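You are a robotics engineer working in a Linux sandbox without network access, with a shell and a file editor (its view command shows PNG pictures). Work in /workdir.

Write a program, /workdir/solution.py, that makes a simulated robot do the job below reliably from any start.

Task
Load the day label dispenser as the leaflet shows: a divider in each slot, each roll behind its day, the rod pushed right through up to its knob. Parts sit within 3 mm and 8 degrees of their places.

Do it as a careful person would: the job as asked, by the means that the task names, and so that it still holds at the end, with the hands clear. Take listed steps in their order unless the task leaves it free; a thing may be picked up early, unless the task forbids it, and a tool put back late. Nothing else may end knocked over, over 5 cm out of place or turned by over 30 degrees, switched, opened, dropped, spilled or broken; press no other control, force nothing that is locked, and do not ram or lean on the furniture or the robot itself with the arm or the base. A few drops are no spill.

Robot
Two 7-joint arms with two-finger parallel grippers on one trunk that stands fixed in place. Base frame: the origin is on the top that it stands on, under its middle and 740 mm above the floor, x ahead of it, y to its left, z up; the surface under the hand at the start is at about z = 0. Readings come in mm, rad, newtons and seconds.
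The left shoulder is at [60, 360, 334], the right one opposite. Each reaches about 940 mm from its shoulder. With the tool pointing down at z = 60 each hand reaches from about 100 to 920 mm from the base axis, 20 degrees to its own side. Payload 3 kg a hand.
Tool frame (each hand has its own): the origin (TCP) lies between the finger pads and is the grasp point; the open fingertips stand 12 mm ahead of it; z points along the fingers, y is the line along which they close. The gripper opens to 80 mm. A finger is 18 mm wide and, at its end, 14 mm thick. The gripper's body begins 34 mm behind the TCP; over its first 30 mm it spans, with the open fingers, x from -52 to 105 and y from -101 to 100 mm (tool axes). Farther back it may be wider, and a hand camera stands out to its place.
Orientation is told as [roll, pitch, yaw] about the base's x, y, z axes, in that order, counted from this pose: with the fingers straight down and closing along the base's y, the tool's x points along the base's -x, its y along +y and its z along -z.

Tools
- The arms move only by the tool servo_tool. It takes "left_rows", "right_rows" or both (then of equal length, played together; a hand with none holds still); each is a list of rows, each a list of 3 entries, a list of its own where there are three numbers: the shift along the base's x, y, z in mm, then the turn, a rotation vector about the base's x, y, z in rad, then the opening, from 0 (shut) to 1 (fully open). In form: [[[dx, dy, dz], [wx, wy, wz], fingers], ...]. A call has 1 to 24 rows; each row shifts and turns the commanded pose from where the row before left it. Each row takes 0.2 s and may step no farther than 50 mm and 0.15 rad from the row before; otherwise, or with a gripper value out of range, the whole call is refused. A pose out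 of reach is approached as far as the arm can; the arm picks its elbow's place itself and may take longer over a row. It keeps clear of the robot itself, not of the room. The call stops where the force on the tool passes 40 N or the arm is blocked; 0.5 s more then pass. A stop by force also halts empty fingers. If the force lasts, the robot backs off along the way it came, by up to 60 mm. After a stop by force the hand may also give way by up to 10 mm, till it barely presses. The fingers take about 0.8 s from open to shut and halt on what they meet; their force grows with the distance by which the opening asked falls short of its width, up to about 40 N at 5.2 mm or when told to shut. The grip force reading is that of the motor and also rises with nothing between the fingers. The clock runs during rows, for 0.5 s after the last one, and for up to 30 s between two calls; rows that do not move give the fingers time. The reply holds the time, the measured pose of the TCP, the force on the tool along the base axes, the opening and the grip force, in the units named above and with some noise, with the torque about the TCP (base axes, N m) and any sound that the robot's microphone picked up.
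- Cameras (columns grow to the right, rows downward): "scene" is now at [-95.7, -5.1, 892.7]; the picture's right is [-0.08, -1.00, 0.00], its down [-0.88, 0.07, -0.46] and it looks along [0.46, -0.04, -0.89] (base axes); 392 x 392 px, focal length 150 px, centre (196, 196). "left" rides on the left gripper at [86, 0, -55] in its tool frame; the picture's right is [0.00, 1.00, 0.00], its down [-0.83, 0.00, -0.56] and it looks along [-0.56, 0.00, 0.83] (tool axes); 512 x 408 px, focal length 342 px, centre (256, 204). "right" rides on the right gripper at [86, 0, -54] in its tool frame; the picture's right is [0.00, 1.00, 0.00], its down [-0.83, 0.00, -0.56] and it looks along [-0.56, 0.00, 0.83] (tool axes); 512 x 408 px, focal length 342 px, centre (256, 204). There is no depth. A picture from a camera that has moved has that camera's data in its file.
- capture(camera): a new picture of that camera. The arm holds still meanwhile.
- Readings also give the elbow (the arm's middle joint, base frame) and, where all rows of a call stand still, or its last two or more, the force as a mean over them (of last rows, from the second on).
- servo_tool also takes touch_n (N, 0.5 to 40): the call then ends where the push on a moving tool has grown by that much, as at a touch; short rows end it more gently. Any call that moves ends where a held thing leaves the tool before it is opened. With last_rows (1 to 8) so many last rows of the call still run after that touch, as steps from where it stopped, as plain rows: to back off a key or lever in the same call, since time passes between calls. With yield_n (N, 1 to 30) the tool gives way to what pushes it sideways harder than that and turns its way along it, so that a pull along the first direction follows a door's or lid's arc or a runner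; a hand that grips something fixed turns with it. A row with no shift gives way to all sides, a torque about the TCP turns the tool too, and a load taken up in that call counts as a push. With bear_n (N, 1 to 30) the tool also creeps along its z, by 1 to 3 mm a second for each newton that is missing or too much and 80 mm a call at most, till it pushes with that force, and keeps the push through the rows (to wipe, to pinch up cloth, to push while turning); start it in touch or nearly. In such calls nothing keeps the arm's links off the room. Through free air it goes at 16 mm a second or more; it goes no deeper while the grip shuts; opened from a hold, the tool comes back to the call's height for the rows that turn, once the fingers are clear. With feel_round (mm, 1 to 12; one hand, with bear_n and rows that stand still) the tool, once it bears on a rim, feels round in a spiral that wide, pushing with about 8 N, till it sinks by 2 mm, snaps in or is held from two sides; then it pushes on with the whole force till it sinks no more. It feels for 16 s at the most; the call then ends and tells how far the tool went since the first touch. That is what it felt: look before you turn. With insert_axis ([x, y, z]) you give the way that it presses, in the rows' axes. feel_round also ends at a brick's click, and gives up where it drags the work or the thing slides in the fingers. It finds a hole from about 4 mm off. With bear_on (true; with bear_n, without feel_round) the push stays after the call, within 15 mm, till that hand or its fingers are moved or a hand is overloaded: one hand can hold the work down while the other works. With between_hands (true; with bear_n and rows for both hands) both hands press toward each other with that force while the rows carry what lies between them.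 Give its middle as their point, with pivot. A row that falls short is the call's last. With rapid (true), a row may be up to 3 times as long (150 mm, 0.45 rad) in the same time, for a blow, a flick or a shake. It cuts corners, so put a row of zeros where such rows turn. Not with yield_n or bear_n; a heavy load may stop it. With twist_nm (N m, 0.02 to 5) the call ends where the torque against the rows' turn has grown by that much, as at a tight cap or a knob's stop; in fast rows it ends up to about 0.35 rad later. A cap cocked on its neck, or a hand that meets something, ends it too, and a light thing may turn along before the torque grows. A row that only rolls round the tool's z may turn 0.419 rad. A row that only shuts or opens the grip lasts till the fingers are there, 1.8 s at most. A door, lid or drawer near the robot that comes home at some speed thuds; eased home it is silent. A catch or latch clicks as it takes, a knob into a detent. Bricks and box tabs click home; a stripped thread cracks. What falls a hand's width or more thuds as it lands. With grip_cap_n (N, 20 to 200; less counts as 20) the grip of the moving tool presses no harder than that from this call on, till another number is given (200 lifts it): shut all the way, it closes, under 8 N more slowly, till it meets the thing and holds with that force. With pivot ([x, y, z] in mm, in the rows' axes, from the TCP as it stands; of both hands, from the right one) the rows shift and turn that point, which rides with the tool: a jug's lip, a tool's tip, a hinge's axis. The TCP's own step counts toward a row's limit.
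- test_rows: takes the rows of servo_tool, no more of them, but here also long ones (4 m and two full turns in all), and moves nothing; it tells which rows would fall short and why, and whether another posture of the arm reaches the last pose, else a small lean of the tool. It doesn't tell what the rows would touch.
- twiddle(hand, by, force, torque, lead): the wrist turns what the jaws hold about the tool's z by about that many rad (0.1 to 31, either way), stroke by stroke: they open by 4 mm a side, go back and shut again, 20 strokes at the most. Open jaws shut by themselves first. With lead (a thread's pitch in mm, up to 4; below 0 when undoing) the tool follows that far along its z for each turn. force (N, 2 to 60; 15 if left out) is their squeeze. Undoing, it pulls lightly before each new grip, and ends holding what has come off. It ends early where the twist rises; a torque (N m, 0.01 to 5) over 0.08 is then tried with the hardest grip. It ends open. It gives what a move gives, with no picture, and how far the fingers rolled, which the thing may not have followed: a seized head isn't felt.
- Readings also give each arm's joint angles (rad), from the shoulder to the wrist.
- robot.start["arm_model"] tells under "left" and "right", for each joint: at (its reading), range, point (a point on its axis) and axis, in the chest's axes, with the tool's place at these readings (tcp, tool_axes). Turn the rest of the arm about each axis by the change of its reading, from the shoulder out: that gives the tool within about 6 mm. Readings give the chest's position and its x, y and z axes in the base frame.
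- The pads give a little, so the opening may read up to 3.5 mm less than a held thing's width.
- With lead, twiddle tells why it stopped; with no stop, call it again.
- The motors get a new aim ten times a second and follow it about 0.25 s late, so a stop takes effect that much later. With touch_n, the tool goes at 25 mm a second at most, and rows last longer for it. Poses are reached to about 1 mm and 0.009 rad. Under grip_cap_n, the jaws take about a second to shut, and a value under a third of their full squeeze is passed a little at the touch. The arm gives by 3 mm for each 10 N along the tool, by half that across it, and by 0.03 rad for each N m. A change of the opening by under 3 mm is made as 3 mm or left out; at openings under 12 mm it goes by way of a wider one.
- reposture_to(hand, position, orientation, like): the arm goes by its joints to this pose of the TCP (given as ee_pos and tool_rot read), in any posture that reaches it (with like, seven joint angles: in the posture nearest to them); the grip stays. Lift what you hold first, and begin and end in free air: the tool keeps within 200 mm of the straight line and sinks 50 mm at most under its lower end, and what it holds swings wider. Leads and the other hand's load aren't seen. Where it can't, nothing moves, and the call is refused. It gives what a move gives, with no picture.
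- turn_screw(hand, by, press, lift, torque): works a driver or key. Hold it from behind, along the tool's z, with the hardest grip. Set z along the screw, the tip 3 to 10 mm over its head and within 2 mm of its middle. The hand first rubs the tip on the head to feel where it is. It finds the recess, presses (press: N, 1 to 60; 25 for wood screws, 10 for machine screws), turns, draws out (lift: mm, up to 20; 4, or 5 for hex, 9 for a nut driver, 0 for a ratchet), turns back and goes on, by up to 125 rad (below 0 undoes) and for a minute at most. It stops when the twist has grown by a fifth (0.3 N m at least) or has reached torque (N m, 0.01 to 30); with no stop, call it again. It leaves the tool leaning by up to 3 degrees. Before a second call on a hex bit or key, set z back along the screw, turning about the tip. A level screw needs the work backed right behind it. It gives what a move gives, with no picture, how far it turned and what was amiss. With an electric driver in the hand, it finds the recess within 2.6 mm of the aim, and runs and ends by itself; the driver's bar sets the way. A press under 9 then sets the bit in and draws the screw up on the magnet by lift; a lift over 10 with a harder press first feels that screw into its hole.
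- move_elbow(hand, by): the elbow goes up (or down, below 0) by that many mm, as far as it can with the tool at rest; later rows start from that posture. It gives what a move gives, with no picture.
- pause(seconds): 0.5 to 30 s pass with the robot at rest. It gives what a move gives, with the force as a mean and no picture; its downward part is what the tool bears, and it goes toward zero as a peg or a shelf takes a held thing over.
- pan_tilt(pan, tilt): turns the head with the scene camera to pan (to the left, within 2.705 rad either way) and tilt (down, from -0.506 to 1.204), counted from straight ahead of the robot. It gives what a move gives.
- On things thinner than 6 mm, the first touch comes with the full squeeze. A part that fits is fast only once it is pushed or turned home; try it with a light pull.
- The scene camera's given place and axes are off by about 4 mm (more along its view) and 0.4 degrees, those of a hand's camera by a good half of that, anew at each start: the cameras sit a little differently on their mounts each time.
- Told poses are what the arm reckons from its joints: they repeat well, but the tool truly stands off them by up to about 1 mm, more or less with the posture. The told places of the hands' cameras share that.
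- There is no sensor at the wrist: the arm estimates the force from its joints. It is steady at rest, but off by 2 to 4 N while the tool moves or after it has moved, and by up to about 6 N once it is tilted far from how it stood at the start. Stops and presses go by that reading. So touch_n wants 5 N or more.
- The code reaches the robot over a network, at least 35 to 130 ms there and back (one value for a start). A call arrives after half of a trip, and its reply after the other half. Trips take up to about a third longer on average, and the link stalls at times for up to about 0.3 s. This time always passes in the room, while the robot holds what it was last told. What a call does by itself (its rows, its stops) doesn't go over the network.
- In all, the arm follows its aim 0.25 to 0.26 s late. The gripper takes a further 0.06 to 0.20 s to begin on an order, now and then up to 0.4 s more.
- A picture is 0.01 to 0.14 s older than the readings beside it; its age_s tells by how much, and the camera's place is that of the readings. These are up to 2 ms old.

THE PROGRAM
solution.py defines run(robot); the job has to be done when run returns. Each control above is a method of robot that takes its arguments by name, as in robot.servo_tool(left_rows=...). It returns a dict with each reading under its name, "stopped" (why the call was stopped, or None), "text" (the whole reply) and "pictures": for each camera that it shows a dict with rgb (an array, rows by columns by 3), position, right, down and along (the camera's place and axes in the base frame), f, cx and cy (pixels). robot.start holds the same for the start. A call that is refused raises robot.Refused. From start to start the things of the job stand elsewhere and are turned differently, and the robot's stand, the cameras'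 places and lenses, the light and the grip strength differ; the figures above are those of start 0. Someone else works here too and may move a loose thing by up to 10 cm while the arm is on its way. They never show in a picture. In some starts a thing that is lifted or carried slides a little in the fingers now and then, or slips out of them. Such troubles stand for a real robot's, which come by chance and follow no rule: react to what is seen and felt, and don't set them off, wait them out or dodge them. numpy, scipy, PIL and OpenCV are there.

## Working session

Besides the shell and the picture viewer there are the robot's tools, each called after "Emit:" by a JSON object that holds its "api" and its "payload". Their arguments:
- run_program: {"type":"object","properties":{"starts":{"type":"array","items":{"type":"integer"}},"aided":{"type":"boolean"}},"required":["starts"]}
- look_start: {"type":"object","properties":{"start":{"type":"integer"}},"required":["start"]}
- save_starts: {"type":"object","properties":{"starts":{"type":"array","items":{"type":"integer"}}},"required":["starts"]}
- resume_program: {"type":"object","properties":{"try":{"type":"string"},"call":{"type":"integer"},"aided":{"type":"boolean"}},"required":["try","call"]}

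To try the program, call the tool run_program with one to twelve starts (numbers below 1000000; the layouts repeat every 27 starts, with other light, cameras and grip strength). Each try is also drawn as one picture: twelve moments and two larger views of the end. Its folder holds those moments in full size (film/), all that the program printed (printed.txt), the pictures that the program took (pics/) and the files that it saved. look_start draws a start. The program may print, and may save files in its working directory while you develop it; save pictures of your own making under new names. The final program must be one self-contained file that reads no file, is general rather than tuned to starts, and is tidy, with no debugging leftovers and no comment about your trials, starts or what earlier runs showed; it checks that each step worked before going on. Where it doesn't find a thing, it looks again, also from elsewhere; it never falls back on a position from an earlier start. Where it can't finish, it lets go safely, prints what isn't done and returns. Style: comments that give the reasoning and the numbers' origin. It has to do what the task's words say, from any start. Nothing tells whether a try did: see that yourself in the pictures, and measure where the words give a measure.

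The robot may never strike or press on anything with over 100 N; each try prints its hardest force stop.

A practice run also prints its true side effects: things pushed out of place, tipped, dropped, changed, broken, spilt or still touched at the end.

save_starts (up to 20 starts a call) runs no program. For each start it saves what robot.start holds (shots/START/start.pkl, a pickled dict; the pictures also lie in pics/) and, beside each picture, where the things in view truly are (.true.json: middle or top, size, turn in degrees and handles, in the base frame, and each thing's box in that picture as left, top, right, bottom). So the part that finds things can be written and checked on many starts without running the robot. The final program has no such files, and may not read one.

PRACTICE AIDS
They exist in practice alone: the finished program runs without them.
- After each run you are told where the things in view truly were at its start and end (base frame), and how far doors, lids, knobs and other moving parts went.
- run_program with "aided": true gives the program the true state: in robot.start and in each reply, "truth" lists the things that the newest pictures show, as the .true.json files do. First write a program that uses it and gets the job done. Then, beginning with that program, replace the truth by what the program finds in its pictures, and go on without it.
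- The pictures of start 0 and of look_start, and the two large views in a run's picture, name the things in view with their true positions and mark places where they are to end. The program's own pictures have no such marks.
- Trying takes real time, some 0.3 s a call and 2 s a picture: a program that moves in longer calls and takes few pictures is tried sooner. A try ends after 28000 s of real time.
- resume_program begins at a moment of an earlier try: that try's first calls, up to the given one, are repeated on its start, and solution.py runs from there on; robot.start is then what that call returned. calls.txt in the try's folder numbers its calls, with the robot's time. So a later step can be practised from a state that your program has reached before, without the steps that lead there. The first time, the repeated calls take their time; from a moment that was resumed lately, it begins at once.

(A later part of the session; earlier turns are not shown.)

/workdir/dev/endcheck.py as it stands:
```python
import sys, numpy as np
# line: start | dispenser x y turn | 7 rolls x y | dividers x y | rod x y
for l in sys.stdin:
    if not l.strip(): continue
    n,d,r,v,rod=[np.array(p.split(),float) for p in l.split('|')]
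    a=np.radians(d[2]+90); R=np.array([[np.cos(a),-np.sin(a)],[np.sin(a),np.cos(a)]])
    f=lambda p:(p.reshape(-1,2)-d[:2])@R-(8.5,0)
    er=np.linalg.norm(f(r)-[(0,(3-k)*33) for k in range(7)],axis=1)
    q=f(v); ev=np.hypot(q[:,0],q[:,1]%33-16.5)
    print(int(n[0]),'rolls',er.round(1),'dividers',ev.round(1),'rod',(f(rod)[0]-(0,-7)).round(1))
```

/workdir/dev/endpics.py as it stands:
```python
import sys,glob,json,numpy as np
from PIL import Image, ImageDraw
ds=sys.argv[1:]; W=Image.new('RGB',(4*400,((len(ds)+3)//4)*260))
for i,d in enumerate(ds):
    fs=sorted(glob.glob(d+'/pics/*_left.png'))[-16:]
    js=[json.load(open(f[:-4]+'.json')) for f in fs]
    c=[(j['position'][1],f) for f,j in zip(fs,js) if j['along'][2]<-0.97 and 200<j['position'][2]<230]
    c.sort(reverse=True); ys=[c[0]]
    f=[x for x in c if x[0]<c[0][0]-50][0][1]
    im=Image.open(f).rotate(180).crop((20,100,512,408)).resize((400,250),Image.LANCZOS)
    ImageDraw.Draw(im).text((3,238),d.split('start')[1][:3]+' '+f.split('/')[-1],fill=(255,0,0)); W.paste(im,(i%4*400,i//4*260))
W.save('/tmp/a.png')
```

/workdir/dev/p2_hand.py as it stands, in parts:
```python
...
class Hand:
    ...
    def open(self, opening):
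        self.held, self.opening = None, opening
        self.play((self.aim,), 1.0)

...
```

View /tmp/a.png

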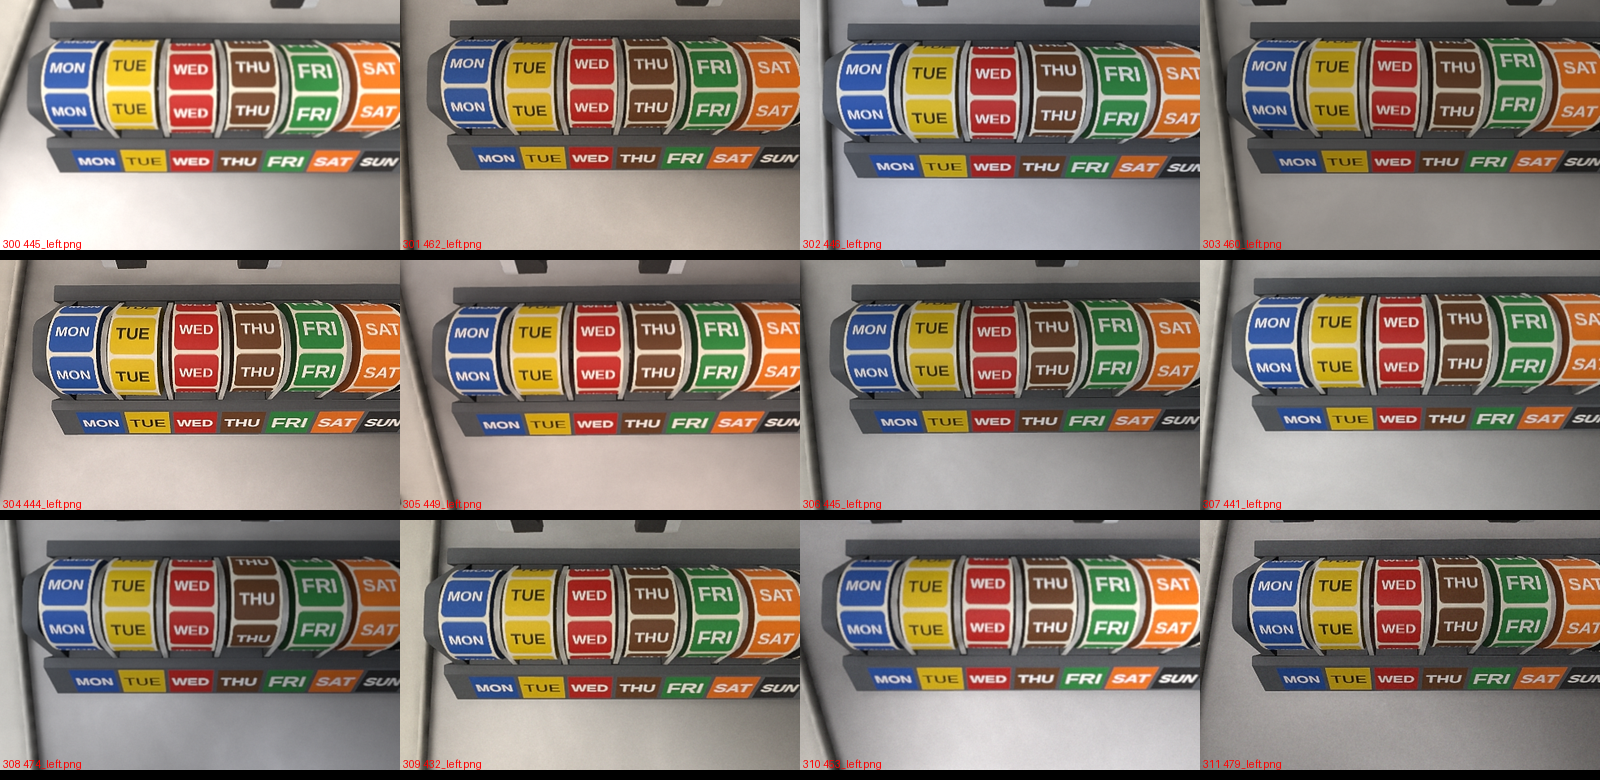

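Emit:
{"api": "run_program", "payload": {"starts": [312,313,314,315,316,317,318,319,320,321,322,323]}}

```text
start 312: the program ran to its end; ended at 501 s after 423 calls; force stops 0; side effects: none; picture: runs/061_start312/film.png
truly, at the start (base frame, mm): day label dispenser middle [349.0, -6.0, 33.0], turned -92.0 degrees; monday label roll middle [340.0, 301.0, 31.0], turned -92.0 degrees; tuesday label roll middle [215.0, 293.0, 31.0], turned -92.0 degrees; wednesday label roll middle [218.0, 409.0, 31.0], turned -92.0 degrees; thursday label roll middle [339.0, 239.0, 31.0], turned -92.0 degrees; friday label roll middle [217.0, 351.0, 31.0], turned -92.0 degrees; saturday label roll middle [342.0, 363.0, 31.0], turned -92.0 degrees; sunday label roll middle [214.0, 235.0, 31.0], turned -92.0 degrees; roll divider middle [232.0, -195.0, 36.0], turned -90.0 degrees; roll divider middle [232.0, -245.0, 36.0], turned -90.0 degrees; roll divider middle [232.0, -295.0, 36.0], turned -90.0 degrees; roll divider middle [347.0, -245.0, 36.0], turned -90.0 degrees; roll divider middle [347.0, -295.0, 36.0], turned -90.0 degrees; dispenser rod middle [327.0, -370.0, 18.0], turned 180.0 degrees; day label leaflet middle [597.0, 10.0, 133.0], turned -90.0 degrees; white roll tray middle [311.0, 319.0, 6.0], turned -92.0 degrees
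truly, at the end (base frame, mm): day label dispenser middle [349.0, -6.0, 33.0], turned -92.0 degrees; monday label roll middle [362.0, 91.0, 45.0], turned -93.0 degrees; tuesday label roll middle [359.0, 58.0, 45.0], turned -93.0 degrees; wednesday label roll middle [358.0, 26.0, 45.0], turned -93.0 degrees; thursday label roll middle [358.0, -8.0, 45.0], turned -93.0 degrees; friday label roll middle [355.0, -40.0, 45.0], turned -92.0 degrees; saturday label roll middle [354.0, -74.0, 45.0], turned -92.0 degrees; sunday label roll middle [352.0, -106.0, 45.0], turned -92.0 degrees; roll divider middle [358.0, 10.0, 37.0], turned -93.0 degrees; roll divider middle [354.0, -89.0, 37.0], turned -93.0 degrees; roll divider middle [357.0, -23.0, 37.0], turned -92.0 degrees; roll divider middle [355.0, -56.0, 37.0], turned -92.0 degrees; dispenser rod middle [356.0, -14.0, 44.0], turned -92.0 degrees; white roll tray middle [311.0, 319.0, 6.0], turned -92.0 degrees; black divider tray middle [327.0, -297.0, 10.0], turned -90.0 degrees
The dispenser is loaded.

start 313: the program ran to its end; ended at 540 s after 449 calls; force stops 0; side effects: none; picture: runs/061_start313/film.png
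truly, at the start (base frame, mm): day label dispenser middle [373.0, -83.0, 33.0], turned -87.0 degrees; monday label roll middle [357.0, 198.0, 31.0], turned -90.0 degrees; tuesday label roll middle [232.0, 186.0, 31.0], turned -90.0 degrees; wednesday label roll middle [232.0, 302.0, 31.0], turned -90.0 degrees; thursday label roll middle [357.0, 136.0, 31.0], turned -90.0 degrees; friday label roll middle [232.0, 244.0, 31.0], turned -90.0 degrees; saturday label roll middle [357.0, 260.0, 31.0], turned -90.0 degrees; sunday label roll middle [232.0, 128.0, 31.0], turned -90.0 degrees; roll divider middle [232.0, -295.0, 36.0], turned -90.0 degrees; roll divider middle [232.0, -345.0, 36.0], turned -90.0 degrees; roll divider middle [232.0, -395.0, 36.0], turned -90.0 degrees; roll divider middle [347.0, -295.0, 36.0], turned -90.0 degrees; roll divider middle [347.0, -345.0, 36.0], turned -90.0 degrees; roll divider middle [347.0, -395.0, 36.0], turned -90.0 degrees; dispenser rod middle [327.0, -470.0, 18.0], turned -180.0 degrees; day label leaflet middle [597.0, -90.0, 133.0], turned -90.0 degrees
truly, at the end (base frame, mm): day label dispenser middle [373.0, -83.0, 33.0], turned -87.0 degrees; monday label roll middle [376.0, 16.0, 45.0], turned -87.0 degrees; tuesday label roll middle [377.0, -17.0, 45.0], turned -87.0 degrees; wednesday label roll middle [380.0, -50.0, 45.0], turned -87.0 degrees; thursday label roll middle [381.0, -83.0, 45.0], turned -87.0 degrees; friday label roll middle [382.0, -115.0, 45.0], turned -87.0 degrees; saturday label roll middle [386.0, -148.0, 45.0], turned -87.0 degrees; sunday label roll middle [385.0, -181.0, 45.0], turned -87.0 degrees; roll divider middle [381.0, -66.0, 37.0], turned -87.0 degrees; roll divider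 middle [383.0, -132.0, 37.0], turned -87.0 degrees; roll divider middle [382.0, -99.0, 37.0], turned -87.0 degrees; roll divider middle [385.0, -165.0, 37.0], turned -87.0 degrees; dispenser rod middle [381.0, -89.0, 44.0], turned -87.0 degrees; black divider tray middle [327.0, -396.0, 10.0], turned -90.0 degrees; white roll tray middle [327.0, 215.0, 6.0], turned -90.0 degrees
Trouble: the part slipped out of the fingers.
The dispenser is loaded.

start 314: the program ran to its end; ended at 513 s after 437 calls; force stops 0; side effects: none; picture: runs/061_start314/film.png
truly, at the start (base frame, mm): day label dispenser middle [344.0, -88.0, 33.0], turned -105.0 degrees; monday label roll middle [357.0, 198.0, 31.0], turned -90.0 degrees; tuesday label roll middle [232.0, 186.0, 31.0], turned -90.0 degrees; wednesday label roll middle [232.0, 302.0, 31.0], turned -90.0 degrees; thursday label roll middle [357.0, 136.0, 31.0], turned -90.0 degrees; friday label roll middle [232.0, 244.0, 31.0], turned -90.0 degrees; saturday label roll middle [355.0, 277.0, 31.0], turned 52.0 degrees; sunday label roll middle [232.0, 128.0, 31.0], turned -90.0 degrees; roll divider middle [232.0, -345.0, 36.0], turned -90.0 degrees; roll divider middle [347.0, -395.0, 36.0], turned -90.0 degrees; dispenser rod middle [327.0, -470.0, 18.0], turned 180.0 degrees; black divider tray middle [327.0, -395.0, 10.0], turned -90.0 degrees; day label leaflet middle [597.0, -90.0, 133.0], turned -90.0 degrees; white roll tray middle [327.0, 215.0, 6.0], turned -90.0 degrees
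truly, at the end (base frame, mm): day label dispenser middle [344.0, -88.0, 33.0], turned -105.0 degrees; monday label roll middle [377.0, 6.0, 45.0], turned -105.0 degrees; tuesday label roll middle [369.0, -26.0, 45.0], turned -105.0 degrees; wednesday label roll middle [360.0, -59.0, 45.0], turned -105.0 degrees; thursday label roll middle [353.0, -90.0, 45.0], turned -105.0 degrees; friday label roll middle [344.0, -122.0, 45.0], turned -105.0 degrees; saturday label roll middle [336.0, -154.0, 45.0], turned -105.0 degrees; sunday label roll middle [327.0, -185.0, 45.0], turned -105.0 degrees; roll divider middle [348.0, -106.0, 37.0], turned -105.0 degrees; roll divider middle [332.0, -170.0, 37.0], turned -105.0 degrees; roll divider middle [356.0, -73.0, 37.0], turned -105.0 degrees; roll divider middle [339.0, -138.0, 37.0], turned -105.0 degrees; dispenser rod middle [350.0, -96.0, 44.0], turned -105.0 degrees; black divider tray middle [327.0, -396.0, 10.0], turned -90.0 degrees; white roll tray middle [327.0, 215.0, 6.0], turned -90.0 degrees
Trouble: the Saturday roll had to be turned round, as its print was upside down.
The dispenser is loaded.

start 315: the program ran to its end; ended at 920 s after 725 calls; force stops 2, the hardest at 40 N; side effects: none; picture: runs/061_start315/film.png
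truly, at the start (base frame, mm): day label dispenser middle [358.0, -74.0, 33.0], turned -88.0 degrees; monday label roll middle [357.0, 198.0, 31.0], turned -90.0 degrees; tuesday label roll middle [232.0, 186.0, 31.0], turned -90.0 degrees; wednesday label roll middle [234.0, 313.0, 31.0], turned -18.0 degrees; thursday label roll middle [357.0, 136.0, 31.0], turned -90.0 degrees; friday label roll middle [232.0, 244.0, 31.0], turned -90.0 degrees; saturday label roll middle [357.0, 260.0, 31.0], turned -90.0 degrees; sunday label roll middle [232.0, 128.0, 31.0], turned -90.0 degrees; roll divider middle [232.0, -295.0, 36.0], turned -90.0 degrees; roll divider middle [232.0, -345.0, 36.0], turned -90.0 degrees; roll divider middle [347.0, -395.0, 36.0], turned -90.0 degrees; dispenser rod middle [339.0, -518.0, 17.0], turned 160.0 degrees; day label leaflet middle [597.0, -90.0, 133.0], turned -90.0 degrees; black divider tray middle [327.0, -395.0, 10.0], turned -90.0 degrees; white roll tray middle [327.0, 215.0, 6.0], turned -90.0 degrees
truly, at the end (base frame, mm): day label dispenser middle [357.0, -65.0, 33.0], turned -89.0 degrees; monday label roll middle [364.0, 34.0, 45.0], turned -89.0 degrees; tuesday label roll middle [364.0, 2.0, 45.0], turned -89.0 degrees; wednesday label roll middle [366.0, -31.0, 45.0], turned -89.0 degrees; thursday label roll middle [364.0, -64.0, 45.0], turned -90.0 degrees; friday label roll middle [365.0, -97.0, 45.0], turned -89.0 degrees; saturday label roll middle [366.0, -130.0, 45.0], turned -89.0 degrees; sunday label roll middle [368.0, -163.0, 45.0], turned -89.0 degrees; roll divider middle [367.0, -147.0, 37.0], turned -89.0 degrees; roll divider middle [366.0, -81.0, 37.0], turned -89.0 degrees; roll divider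 middle [366.0, -48.0, 37.0], turned -89.0 degrees; roll divider middle [366.0, -114.0, 37.0], turned -89.0 degrees; dispenser rod middle [365.0, -72.0, 44.0], turned -89.0 degrees; black divider tray middle [326.0, -395.0, 10.0], turned -90.0 degrees; white roll tray middle [327.0, 215.0, 6.0], turned -90.0 degrees
Trouble: the divider doesn't go into its slot.
Trouble: the divider doesn't sit in its slot.
Trouble: the right hand ran into something.
Trouble: the divider doesn't go into its slot.
The dispenser is loaded.

start 316: the program ran to its end; ended at 568 s after 529 calls; force stops 0; side effects: none; picture: runs/061_start316/film.png
truly, at the start (base frame, mm): day label dispenser middle [367.0, 11.0, 33.0], turned -101.0 degrees; monday label roll middle [357.0, 298.0, 31.0], turned -90.0 degrees; tuesday label roll middle [232.0, 286.0, 31.0], turned -90.0 degrees; wednesday label roll middle [232.0, 402.0, 31.0], turned -90.0 degrees; thursday label roll middle [357.0, 236.0, 31.0], turned -90.0 degrees; friday label roll middle [232.0, 344.0, 31.0], turned -90.0 degrees; saturday label roll middle [357.0, 360.0, 31.0], turned -90.0 degrees; sunday label roll middle [232.0, 228.0, 31.0], turned -90.0 degrees; roll divider middle [232.0, -245.0, 36.0], turned -90.0 degrees; roll divider middle [232.0, -295.0, 36.0], turned -90.0 degrees; dispenser rod middle [320.0, -413.0, 14.0], turned -164.0 degrees; day label leaflet middle [597.0, 10.0, 133.0], turned -90.0 degrees; white roll tray middle [327.0, 315.0, 6.0], turned -90.0 degrees; black divider tray middle [327.0, -295.0, 10.0], turned -90.0 degrees
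truly, at the end (base frame, mm): day label dispenser middle [367.0, 11.0, 33.0], turned -101.0 degrees; monday label roll middle [393.0, 106.0, 45.0], turned -101.0 degrees; tuesday label roll middle [387.0, 73.0, 45.0], turned -101.0 degrees; wednesday label roll middle [381.0, 41.0, 45.0], turned -101.0 degrees; thursday label roll middle [375.0, 9.0, 45.0], turned -101.0 degrees; friday label roll middle [367.0, -23.0, 45.0], turned -101.0 degrees; saturday label roll middle [363.0, -55.0, 45.0], turned -101.0 degrees; sunday label roll middle [355.0, -87.0, 45.0], turned -101.0 degrees; roll divider middle [378.0, 26.0, 37.0], turned -101.0 degrees; roll divider middle [365.0, -39.0, 37.0], turned -101.0 degrees; roll divider middle [372.0, -7.0, 37.0], turned -101.0 degrees; roll divider middle [359.0, -71.0, 37.0], turned -101.0 degrees; dispenser rod middle [373.0, 3.0, 44.0], turned -101.0 degrees; white roll tray middle [327.0, 315.0, 6.0], turned -90.0 degrees; black divider tray middle [330.0, -287.0, 10.0], turned -86.0 degrees
Trouble: the part slipped out of the fingers.
Trouble: the part slipped out of the fingers.
Trouble: the part slipped out of the fingers.
The dispenser is loaded.

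start 317: the program ran to its end; ended at 509 s after 463 calls; force stops 0; side effects: none; picture: runs/061_start317/film.png
truly, at the start (base frame, mm): day label dispenser middle [355.0, -89.0, 33.0], turned -107.0 degrees; monday label roll middle [357.0, 198.0, 31.0], turned -90.0 degrees; tuesday label roll middle [232.0, 186.0, 31.0], turned -90.0 degrees; wednesday label roll middle [232.0, 302.0, 31.0], turned -90.0 degrees; thursday label roll middle [357.0, 136.0, 31.0], turned -90.0 degrees; friday label roll middle [232.0, 244.0, 31.0], turned -90.0 degrees; saturday label roll middle [357.0, 260.0, 31.0], turned -90.0 degrees; sunday label roll middle [232.0, 128.0, 31.0], turned -90.0 degrees; roll divider middle [232.0, -295.0, 36.0], turned -90.0 degrees; roll divider middle [232.0, -345.0, 36.0], turned -90.0 degrees; roll divider middle [232.0, -395.0, 36.0], turned -90.0 degrees; roll divider middle [347.0, -295.0, 36.0], turned -90.0 degrees; roll divider middle [347.0, -345.0, 36.0], turned -90.0 degrees; roll divider middle [347.0, -395.0, 36.0], turned -90.0 degrees; dispenser rod middle [336.0, -532.0, 17.0], turned -162.0 degrees; black divider tray middle [327.0, -395.0, 10.0], turned -90.0 degrees
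truly, at the end (base frame, mm): day label dispenser middle [355.0, -88.0, 33.0], turned -107.0 degrees; monday label roll middle [394.0, 4.0, 45.0], turned -106.0 degrees; tuesday label roll middle [382.0, -28.0, 45.0], turned -106.0 degrees; wednesday label roll middle [372.0, -60.0, 45.0], turned -106.0 degrees; thursday label roll middle [365.0, -91.0, 45.0], turned -107.0 degrees; friday label roll middle [355.0, -122.0, 45.0], turned -107.0 degrees; saturday label roll middle [345.0, -154.0, 45.0], turned -107.0 degrees; sunday label roll middle [337.0, -186.0, 45.0], turned -106.0 degrees; roll divider middle [369.0, -75.0, 37.0], turned -107.0 degrees; roll divider middle [339.0, -170.0, 37.0], turned -106.0 degrees; roll divider middle [359.0, -107.0, 37.0], turned -107.0 degrees; roll divider middle [350.0, -138.0, 37.0], turned -106.0 degrees; dispenser rod middle [362.0, -98.0, 44.0], turned -106.0 degrees; black divider tray middle [327.0, -393.0, 10.0], turned -90.0 degrees; white roll tray middle [327.0, 215.0, 6.0], turned -90.0 degrees
Trouble: the part slipped out of the fingers.
The dispenser is loaded.

start 318: the program ran to its end; ended at 501 s after 415 calls; force stops 0; side effects: none; picture: runs/061_start318/film.png
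truly, at the start (base frame, mm): day label dispenser middle [297.0, -88.0, 33.0], turned -84.0 degrees; monday label roll middle [357.0, 198.0, 31.0], turned -90.0 degrees; tuesday label roll middle [232.0, 186.0, 31.0], turned -90.0 degrees; wednesday label roll middle [232.0, 302.0, 31.0], turned -90.0 degrees; thursday label roll middle [357.0, 136.0, 31.0], turned -90.0 degrees; friday label roll middle [232.0, 244.0, 31.0], turned -90.0 degrees; saturday label roll middle [355.0, 274.0, 31.0], turned -91.0 degrees; sunday label roll middle [232.0, 128.0, 31.0], turned -90.0 degrees; roll divider middle [232.0, -295.0, 36.0], turned -90.0 degrees; roll divider middle [232.0, -345.0, 36.0], turned -90.0 degrees; roll divider middle [232.0, -395.0, 36.0], turned -90.0 degrees; roll divider middle [347.0, -295.0, 36.0], turned -90.0 degrees; roll divider middle [347.0, -345.0, 36.0], turned -90.0 degrees; roll divider middle [347.0, -395.0, 36.0], turned -90.0 degrees; dispenser rod middle [327.0, -470.0, 18.0], turned 180.0 degrees; day label leaflet middle [597.0, -90.0, 133.0], turned -90.0 degrees
truly, at the end (base frame, mm): day label dispenser middle [297.0, -88.0, 33.0], turned -84.0 degrees; monday label roll middle [296.0, 11.0, 45.0], turned -84.0 degrees; tuesday label roll middle [300.0, -21.0, 45.0], turned -84.0 degrees; wednesday label roll middle [303.0, -54.0, 45.0], turned -84.0 degrees; thursday label roll middle [305.0, -87.0, 45.0], turned -80.0 degrees; friday label roll middle [310.0, -119.0, 45.0], turned -84.0 degrees; saturday label roll middle [312.0, -153.0, 45.0], turned -84.0 degrees; sunday label roll middle [316.0, -186.0, 45.0], turned -84.0 degrees; roll divider middle [307.0, -104.0, 37.0], turned -84.0 degrees; roll divider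 middle [314.0, -169.0, 37.0], turned -84.0 degrees; roll divider middle [304.0, -71.0, 37.0], turned -84.0 degrees; roll divider middle [310.0, -136.0, 37.0], turned -84.0 degrees; dispenser rod middle [307.0, -94.0, 44.0], turned -84.0 degrees; black divider tray middle [327.0, -393.0, 10.0], turned -90.0 degrees; white roll tray middle [327.0, 215.0, 6.0], turned -90.0 degrees
The dispenser is loaded.

start 319: the program ran to its end; ended at 570 s after 499 calls; force stops 0; side effects: none; picture: runs/061_start319/film.png
truly, at the start (base frame, mm): day label dispenser middle [349.0, -73.0, 33.0], turned -92.0 degrees; monday label roll middle [357.0, 198.0, 31.0], turned -90.0 degrees; tuesday label roll middle [232.0, 186.0, 31.0], turned -90.0 degrees; wednesday label roll middle [232.0, 302.0, 31.0], turned -90.0 degrees; thursday label roll middle [357.0, 136.0, 31.0], turned -90.0 degrees; friday label roll middle [232.0, 244.0, 31.0], turned -90.0 degrees; saturday label roll middle [357.0, 260.0, 31.0], turned -90.0 degrees; sunday label roll middle [232.0, 128.0, 31.0], turned -90.0 degrees; roll divider middle [232.0, -295.0, 36.0], turned -90.0 degrees; roll divider middle [232.0, -345.0, 36.0], turned -90.0 degrees; roll divider middle [232.0, -395.0, 36.0], turned -90.0 degrees; roll divider middle [347.0, -295.0, 36.0], turned -90.0 degrees; roll divider middle [347.0, -345.0, 36.0], turned -90.0 degrees; roll divider middle [347.0, -395.0, 36.0], turned -90.0 degrees; dispenser rod middle [327.0, -470.0, 18.0], turned 180.0 degrees; day label leaflet middle [597.0, -90.0, 133.0], turned -90.0 degrees
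truly, at the end (base frame, mm): day label dispenser middle [349.0, -73.0, 33.0], turned -92.0 degrees; monday label roll middle [360.0, 26.0, 45.0], turned -92.0 degrees; tuesday label roll middle [359.0, -7.0, 45.0], turned -92.0 degrees; wednesday label roll middle [359.0, -40.0, 45.0], turned -92.0 degrees; thursday label roll middle [358.0, -73.0, 45.0], turned -91.0 degrees; friday label roll middle [356.0, -107.0, 45.0], turned -92.0 degrees; saturday label roll middle [355.0, -139.0, 45.0], turned -92.0 degrees; sunday label roll middle [354.0, -172.0, 45.0], turned -92.0 degrees; roll divider middle [357.0, -90.0, 37.0], turned -92.0 degrees; roll divider middle [357.0, -123.0, 37.0], turned -92.0 degrees; roll divider middle [358.0, -57.0, 37.0], turned -92.0 degrees; roll divider middle [356.0, -155.0, 37.0], turned -92.0 degrees; dispenser rod middle [357.0, -80.0, 44.0], turned -92.0 degrees; black divider tray middle [327.0, -395.0, 10.0], turned -90.0 degrees; white roll tray middle [327.0, 215.0, 6.0], turned -90.0 degrees
Trouble: the part slipped out of the fingers.
Trouble: the roll doesn't sit in its bay.
Trouble: the part slipped out of the fingers.
The dispenser is loaded.

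start 320: the program ran to its end; ended at 448 s after 405 calls; force stops 0; side effects: none; picture: runs/061_start320/film.png
truly, at the start (base frame, mm): day label dispenser middle [311.0, -95.0, 33.0], turned -94.0 degrees; monday label roll middle [357.0, 198.0, 31.0], turned -90.0 degrees; tuesday label roll middle [232.0, 186.0, 31.0], turned -90.0 degrees; wednesday label roll middle [232.0, 302.0, 31.0], turned -90.0 degrees; thursday label roll middle [357.0, 136.0, 31.0], turned -90.0 degrees; friday label roll middle [232.0, 244.0, 31.0], turned -90.0 degrees; saturday label roll middle [357.0, 260.0, 31.0], turned -90.0 degrees; sunday label roll middle [232.0, 128.0, 31.0], turned -90.0 degrees; roll divider middle [232.0, -295.0, 36.0], turned -90.0 degrees; roll divider middle [232.0, -345.0, 36.0], turned -90.0 degrees; roll divider middle [347.0, -395.0, 36.0], turned -90.0 degrees; dispenser rod middle [327.0, -470.0, 18.0], turned 180.0 degrees; day label leaflet middle [597.0, -90.0, 133.0], turned -90.0 degrees; black divider tray middle [327.0, -395.0, 10.0], turned -90.0 degrees; white roll tray middle [327.0, 215.0, 6.0], turned -90.0 degrees
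truly, at the end (base frame, mm): day label dispenser middle [311.0, -95.0, 33.0], turned -94.0 degrees; monday label roll middle [327.0, 3.0, 45.0], turned -94.0 degrees; tuesday label roll middle [325.0, -31.0, 45.0], turned -94.0 degrees; wednesday label roll middle [323.0, -63.0, 45.0], turned -93.0 degrees; thursday label roll middle [320.0, -95.0, 45.0], turned -94.0 degrees; friday label roll middle [317.0, -128.0, 45.0], turned -94.0 degrees; saturday label roll middle [315.0, -162.0, 45.0], turned -94.0 degrees; sunday label roll middle [313.0, -194.0, 45.0], turned -94.0 degrees; roll divider middle [321.0, -79.0, 37.0], turned -94.0 degrees; roll divider middle [316.0, -145.0, 37.0], turned -94.0 degrees; roll divider middle [318.0, -112.0, 37.0], turned -94.0 degrees; roll divider middle [313.0, -178.0, 37.0], turned -94.0 degrees; dispenser rod middle [319.0, -103.0, 44.0], turned -94.0 degrees; black divider tray middle [327.0, -395.0, 10.0], turned -90.0 degrees; white roll tray middle [327.0, 215.0, 6.0], turned -90.0 degrees
The dispenser is loaded.

start 321: the program ran to its end; ended at 555 s after 493 calls; force stops 0; side effects: none; picture: runs/061_start321/film.png
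truly, at the start (base frame, mm): day label dispenser middle [341.0, -82.0, 33.0], turned -99.0 degrees; monday label roll middle [357.0, 198.0, 31.0], turned -90.0 degrees; tuesday label roll middle [232.0, 186.0, 31.0], turned -90.0 degrees; wednesday label roll middle [232.0, 302.0, 31.0], turned -90.0 degrees; thursday label roll middle [357.0, 136.0, 31.0], turned -90.0 degrees; friday label roll middle [232.0, 244.0, 31.0], turned -90.0 degrees; saturday label roll middle [357.0, 260.0, 31.0], turned -90.0 degrees; sunday label roll middle [232.0, 128.0, 31.0], turned -90.0 degrees; roll divider middle [232.0, -345.0, 36.0], turned -90.0 degrees; roll divider middle [347.0, -395.0, 36.0], turned -90.0 degrees; dispenser rod middle [327.0, -470.0, 18.0], turned -180.0 degrees; day label leaflet middle [597.0, -90.0, 133.0], turned -90.0 degrees; black divider tray middle [327.0, -395.0, 10.0], turned -90.0 degrees
truly, at the end (base frame, mm): day label dispenser middle [341.0, -82.0, 33.0], turned -99.0 degrees; monday label roll middle [364.0, 13.0, 45.0], turned -99.0 degrees; tuesday label roll middle [359.0, -19.0, 45.0], turned -99.0 degrees; wednesday label roll middle [354.0, -51.0, 45.0], turned -99.0 degrees; thursday label roll middle [349.0, -84.0, 45.0], turned -100.0 degrees; friday label roll middle [344.0, -117.0, 45.0], turned -100.0 degrees; saturday label roll middle [339.0, -149.0, 45.0], turned -99.0 degrees; sunday label roll middle [332.0, -181.0, 45.0], turned -99.0 degrees; roll divider middle [351.0, -68.0, 37.0], turned -99.0 degrees; roll divider middle [342.0, -133.0, 37.0], turned -100.0 degrees; roll divider middle [346.0, -100.0, 37.0], turned -99.0 degrees; roll divider middle [335.0, -165.0, 37.0], turned -99.0 degrees; dispenser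 rod middle [347.0, -91.0, 44.0], turned -99.0 degrees; black divider tray middle [327.0, -394.0, 10.0], turned -90.0 degrees; white roll tray middle [327.0, 215.0, 6.0], turned -90.0 degrees
Trouble: the rod had to be laid elsewhere first.
The dispenser is loaded.

start 322: the program ran to its end; ended at 457 s after 400 calls; force stops 0; side effects: none; picture: runs/061_start322/film.png
truly, at the start (base frame, mm): day label dispenser middle [335.0, -96.0, 33.0], turned -95.0 degrees; monday label roll middle [357.0, 198.0, 31.0], turned -90.0 degrees; tuesday label roll middle [232.0, 186.0, 31.0], turned -90.0 degrees; wednesday label roll middle [232.0, 302.0, 31.0], turned -90.0 degrees; thursday label roll middle [357.0, 136.0, 31.0], turned -90.0 degrees; friday label roll middle [232.0, 244.0, 31.0], turned -90.0 degrees; saturday label roll middle [357.0, 260.0, 31.0], turned -90.0 degrees; sunday label roll middle [232.0, 128.0, 31.0], turned -90.0 degrees; roll divider middle [232.0, -295.0, 36.0], turned -90.0 degrees; roll divider middle [232.0, -345.0, 36.0], turned -90.0 degrees; roll divider middle [232.0, -395.0, 36.0], turned -90.0 degrees; roll divider middle [347.0, -295.0, 36.0], turned -90.0 degrees; roll divider middle [347.0, -345.0, 36.0], turned -90.0 degrees; roll divider middle [347.0, -395.0, 36.0], turned -90.0 degrees; dispenser rod middle [327.0, -470.0, 18.0], turned 180.0 degrees; day label leaflet middle [597.0, -90.0, 133.0], turned -90.0 degrees
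truly, at the end (base frame, mm): day label dispenser middle [335.0, -96.0, 33.0], turned -95.0 degrees; monday label roll middle [352.0, 2.0, 45.0], turned -95.0 degrees; tuesday label roll middle [349.0, -30.0, 45.0], turned -94.0 degrees; wednesday label roll middle [347.0, -64.0, 45.0], turned -95.0 degrees; thursday label roll middle [345.0, -97.0, 45.0], turned -94.0 degrees; friday label roll middle [339.0, -130.0, 45.0], turned -95.0 degrees; saturday label roll middle [339.0, -163.0, 45.0], turned -95.0 degrees; sunday label roll middle [335.0, -195.0, 45.0], turned -95.0 degrees; roll divider middle [345.0, -81.0, 37.0], turned -95.0 degrees; roll divider middle [339.0, -146.0, 37.0], turned -95.0 degrees; roll divider middle [342.0, -114.0, 37.0], turned -95.0 degrees; roll divider middle [336.0, -179.0, 37.0], turned -95.0 degrees; dispenser rod middle [342.0, -104.0, 44.0], turned -95.0 degrees; black divider tray middle [327.0, -396.0, 10.0], turned -90.0 degrees; white roll tray middle [327.0, 215.0, 6.0], turned -90.0 degrees
The dispenser is loaded.

start 323: the program ran to its end; ended at 519 s after 425 calls; force stops 0; side effects: none; picture: runs/061_start323/film.png
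truly, at the start (base frame, mm): day label dispenser middle [291.0, -95.0, 33.0], turned -85.0 degrees; monday label roll middle [357.0, 198.0, 31.0], turned -90.0 degrees; tuesday label roll middle [232.0, 186.0, 31.0], turned -90.0 degrees; wednesday label roll middle [232.0, 302.0, 31.0], turned -90.0 degrees; thursday label roll middle [357.0, 136.0, 31.0], turned -90.0 degrees; friday label roll middle [232.0, 244.0, 31.0], turned -90.0 degrees; saturday label roll middle [357.0, 260.0, 31.0], turned -90.0 degrees; sunday label roll middle [232.0, 128.0, 31.0], turned -90.0 degrees; roll divider middle [232.0, -295.0, 36.0], turned -90.0 degrees; roll divider middle [232.0, -345.0, 36.0], turned -90.0 degrees; roll divider middle [232.0, -395.0, 36.0], turned -90.0 degrees; roll divider middle [347.0, -345.0, 36.0], turned -90.0 degrees; roll divider middle [347.0, -395.0, 36.0], turned -90.0 degrees; dispenser rod middle [327.0, -470.0, 18.0], turned -180.0 degrees; day label leaflet middle [597.0, -90.0, 133.0], turned -90.0 degrees; black divider tray middle [327.0, -395.0, 10.0], turned -90.0 degrees
truly, at the end (base frame, mm): day label dispenser middle [291.0, -95.0, 33.0], turned -85.0 degrees; monday label roll middle [291.0, 4.0, 45.0], turned -85.0 degrees; tuesday label roll middle [293.0, -27.0, 45.0], turned -85.0 degrees; wednesday label roll middle [296.0, -61.0, 45.0], turned -84.0 degrees; thursday label roll middle [301.0, -94.0, 45.0], turned -85.0 degrees; friday label roll middle [302.0, -126.0, 45.0], turned -84.0 degrees; saturday label roll middle [305.0, -159.0, 45.0], turned -85.0 degrees; sunday label roll middle [308.0, -193.0, 45.0], turned -85.0 degrees; roll divider middle [298.0, -78.0, 37.0], turned -85.0 degrees; roll divider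 middle [307.0, -177.0, 37.0], turned -85.0 degrees; roll divider middle [301.0, -111.0, 37.0], turned -85.0 degrees; roll divider middle [304.0, -144.0, 37.0], turned -85.0 degrees; dispenser rod middle [300.0, -102.0, 44.0], turned -85.0 degrees; black divider tray middle [327.0, -395.0, 10.0], turned -90.0 degrees; white roll tray middle [327.0, 215.0, 6.0], turned -90.0 degrees
The dispenser is loaded.
```

```bash
cd /workdir; python dev/endcheck.py <<'E'
312|349 -6 -92|362 91 359 58 358 26 358 -8 355 -40 354 -74 352 -106|358 10 354 -89 357 -23 355 -56|356 -14
313|373 -83 -87|376 16 377 -17 380 -50 381 -83 382 -115 386 -148 385 -181|381 -66 383 -132 382 -99 385 -165|381 -89
314|344 -88 -105|377 6 369 -26 360 -59 353 -90 344 -122 336 -154 327 -185|348 -106 332 -170 356 -73 339 -138|350 -96
315|357 -65 -89|364 34 364 2 366 -31 364 -64 365 -97 366 -130 368 -163|367 -147 366 -81 366 -48 366 -114|365 -72
316|367 11 -101|393 106 387 73 381 41 375 9 367 -23 363 -55 355 -87|378 26 365 -39 372 -7 359 -71|373 3
317|355 -88 -107|394 4 382 -28 372 -60 365 -91 355 -122 345 -154 337 -186|369 -75 339 -170 359 -107 350 -138|362 -98
318|297 -88 -84|296 11 300 -21 303 -54 305 -87 310 -119 312 -153 316 -186|307 -104 314 -169 304 -71 310 -136|307 -94
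319|349 -73 -92|360 26 359 -7 359 -40 358 -73 356 -107 355 -139 354 -172|357 -90 357 -123 358 -57 356 -155|357 -80
320|311 -95 -94|327 3 325 -31 323 -63 320 -95 317 -128 315 -162 313 -194|321 -79 316 -145 318 -112 313 -178|319 -103
321|341 -82 -99|364 13 359 -19 354 -51 349 -84 344 -117 339 -149 332 -181|351 -68 342 -133 346 -100 335 -165|347 -91
322|335 -96 -95|352 2 349 -30 347 -64 345 -97 339 -130 339 -163 335 -195|345 -81 339 -146 342 -114 336 -179|342 -104
323|291 -95 -85|291 4 293 -27 296 -61 301 -94 302 -126 305 -159 308 -193|298 -78 307 -177 301 -111 304 -144|300 -102
E
python dev/endpics.py runs/061_*/; ls runs/061_start315/pics/*.png | sed 's/.*\///; s/.png//; s/_right/r/; s/_left/l/' | tr '\n' ' '
```

```text
312 rolls [1.9 1.8 0.9 1.8 1.5 2.1 2.2] dividers [0.2 0.7 0.2 0.8] rod [-1.2 -0.8]
313 rolls [0.4 1.1 0.5 0.7 1.3 1.2 1.7] dividers [0.4 1.1 0.4 0.8] rod [-0.8  0.6]
314 rolls [1.  0.5 1.  0.8 0.3 0.9 0.9] dividers [0.2 1.1 1.4 0.4] rod [-0.6  0.8]
315 rolls [0.3 0.9 1.4 1.7 1.4 1.1 1.1] dividers [0.3 0.4 0.9 0.5] rod [-0.6 -0.1]
316 rolls [1.4 1.5 1.  0.5 2.  0.5 1.7] dividers [0.7 0.9 0.3 0.9] rod [-1.1  0.3]
317 rolls [1.9 0.8 1.3 1.9 1.5 1.2 2.9] dividers [1.1 0.6 1.  1.4] rod [ 1.1 -0.5]
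318 rolls [1.  1.5 1.  0.5 1.4 0.4 0.5] dividers [0.5 0.2 0.4 0.7] rod [ 0.8 -0. ]
319 rolls [1.  0.9 0.5 0.6 0.8 0.3 0.2] dividers [0.2 1.3 0.2 1.6] rod [-0.3  0.3]
320 rolls [0.6 1.5 1.3 0.8 0.5 0.6 0.6] dividers [0.4 0.  0.3 0.7] rod [ 0.  -0.4]
321 rolls [1.7 1.1 0.6 0.8 1.1 0.5 1.9] dividers [1.4 0.9 0.9 1.5] rod [-1.2 -1. ]
322 rolls [0.2 1.  0.7 1.6 1.6 1.4 0.4] dividers [0.7 0.2 0.8 0.3] rod [-0.8 -0.4]
323 rolls [0.4 1.7 0.7 1.6 1.2 1.  0.2] dividers [0.2 0.7 0.3 0.5] rod [-0.1 -0.8]
000l 000r 000_scene 008r 012r 015r 017r 027r 036r 038r 043r 047r 049r 059r 068r 070r 075r 079r 081r 091r 099r 108r 115r 122r 129r 135r 155r 161r 173r 175r 178r 180r 183r 187r 190r 193r 196r 205r 215r 217r 219r 224r 227r 229r 245r 249l 257l 264l 272l 281l 290l 298l 307l 321l 323l 325l 329l 332l 334l 343l 349l 359l 361l 366r 369r 371r 380r 387r 389r 393r 397r 399r 407r 415r 417r 421r 424r 427r 429r 444r 447l 456l 463l 465l 469l 473l 475l 484l 490l 494l 497l 499l 509l 515l 519l 522l 524l 542l 548l 552l 555l 557l 567l 573l 577l 580l 582l 591l 598l 602l 605l 607l 616l 622l 626l 630l 632l 641l 647l 652r 655r 657r 669l 672l 676l 679l 682l 691r 693r 701r 703r 706l 708l 710l 713l 723l 726l 735l 738l 748l 750l 753l 762l 765l 774l 776l 778l 781l 
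```

View /tmp/a.png

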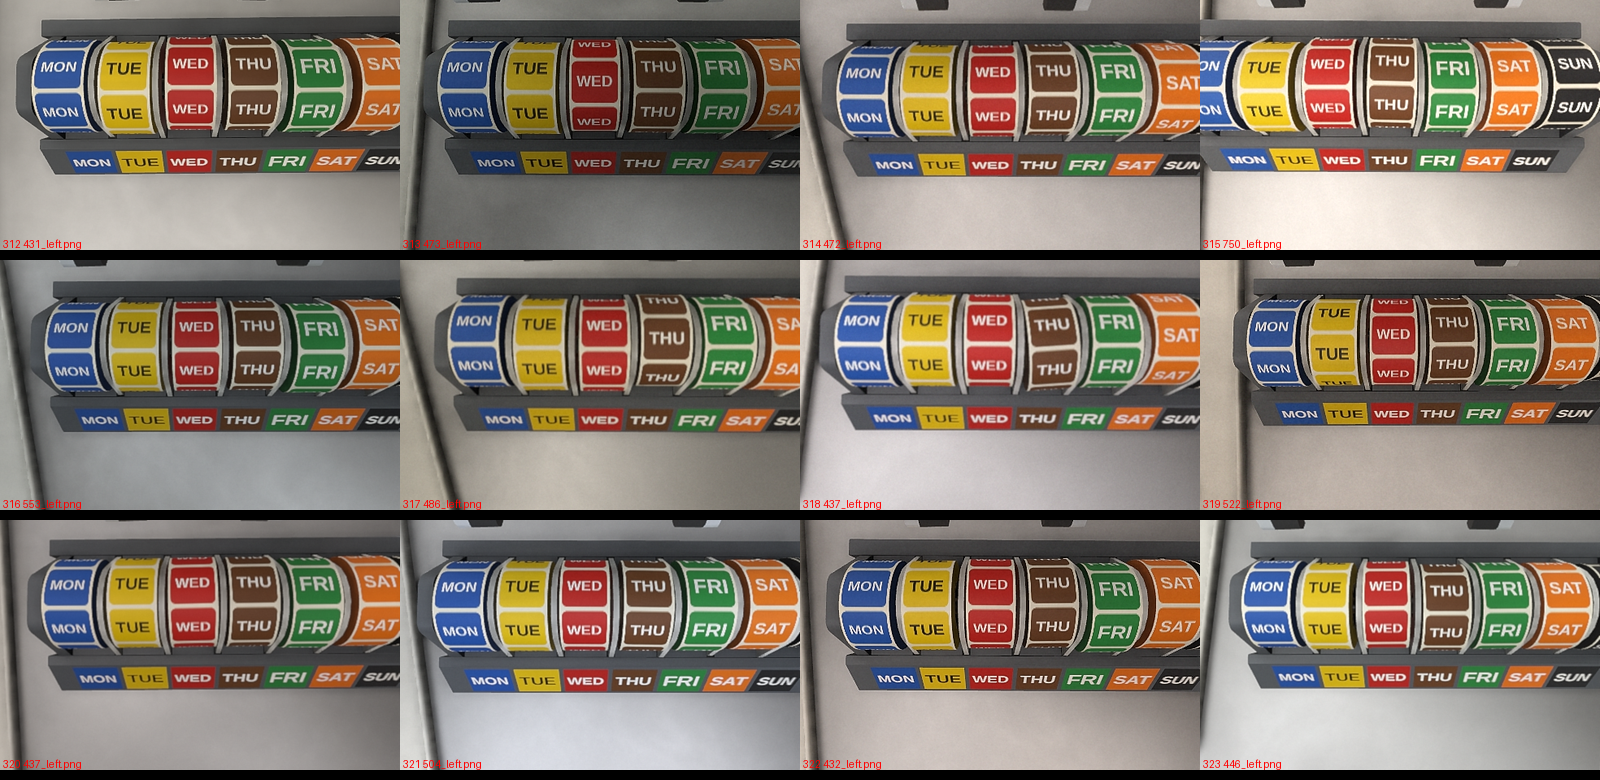

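```bash
cd /workdir; cat > dev/pics.py <<'E'
import sys,glob
from PIL import Image, ImageDraw
d=sys.argv[1]; cols=int(sys.argv[2]); ns=sys.argv[3:]
W=Image.new('RGB',(cols*512,((len(ns)+cols-1)//cols)*408))
for i,n in enumerate(ns):
    f=glob.glob(f'{d}/pics/{int(n):03d}_[lr]*.png')[0]
    im=Image.open(f).convert('RGB').rotate(180); ImageDraw.Draw(im).text((3,395),f.split('/')[-1],fill=(255,0,0)); W.paste(im,(i%cols*512,i//cols*408))
W.save('/tmp/a.png')
E
python dev/pics.py runs/061_start315 3 59 91 99 108 135 161 173 175 183
```

```text
(no output)
```

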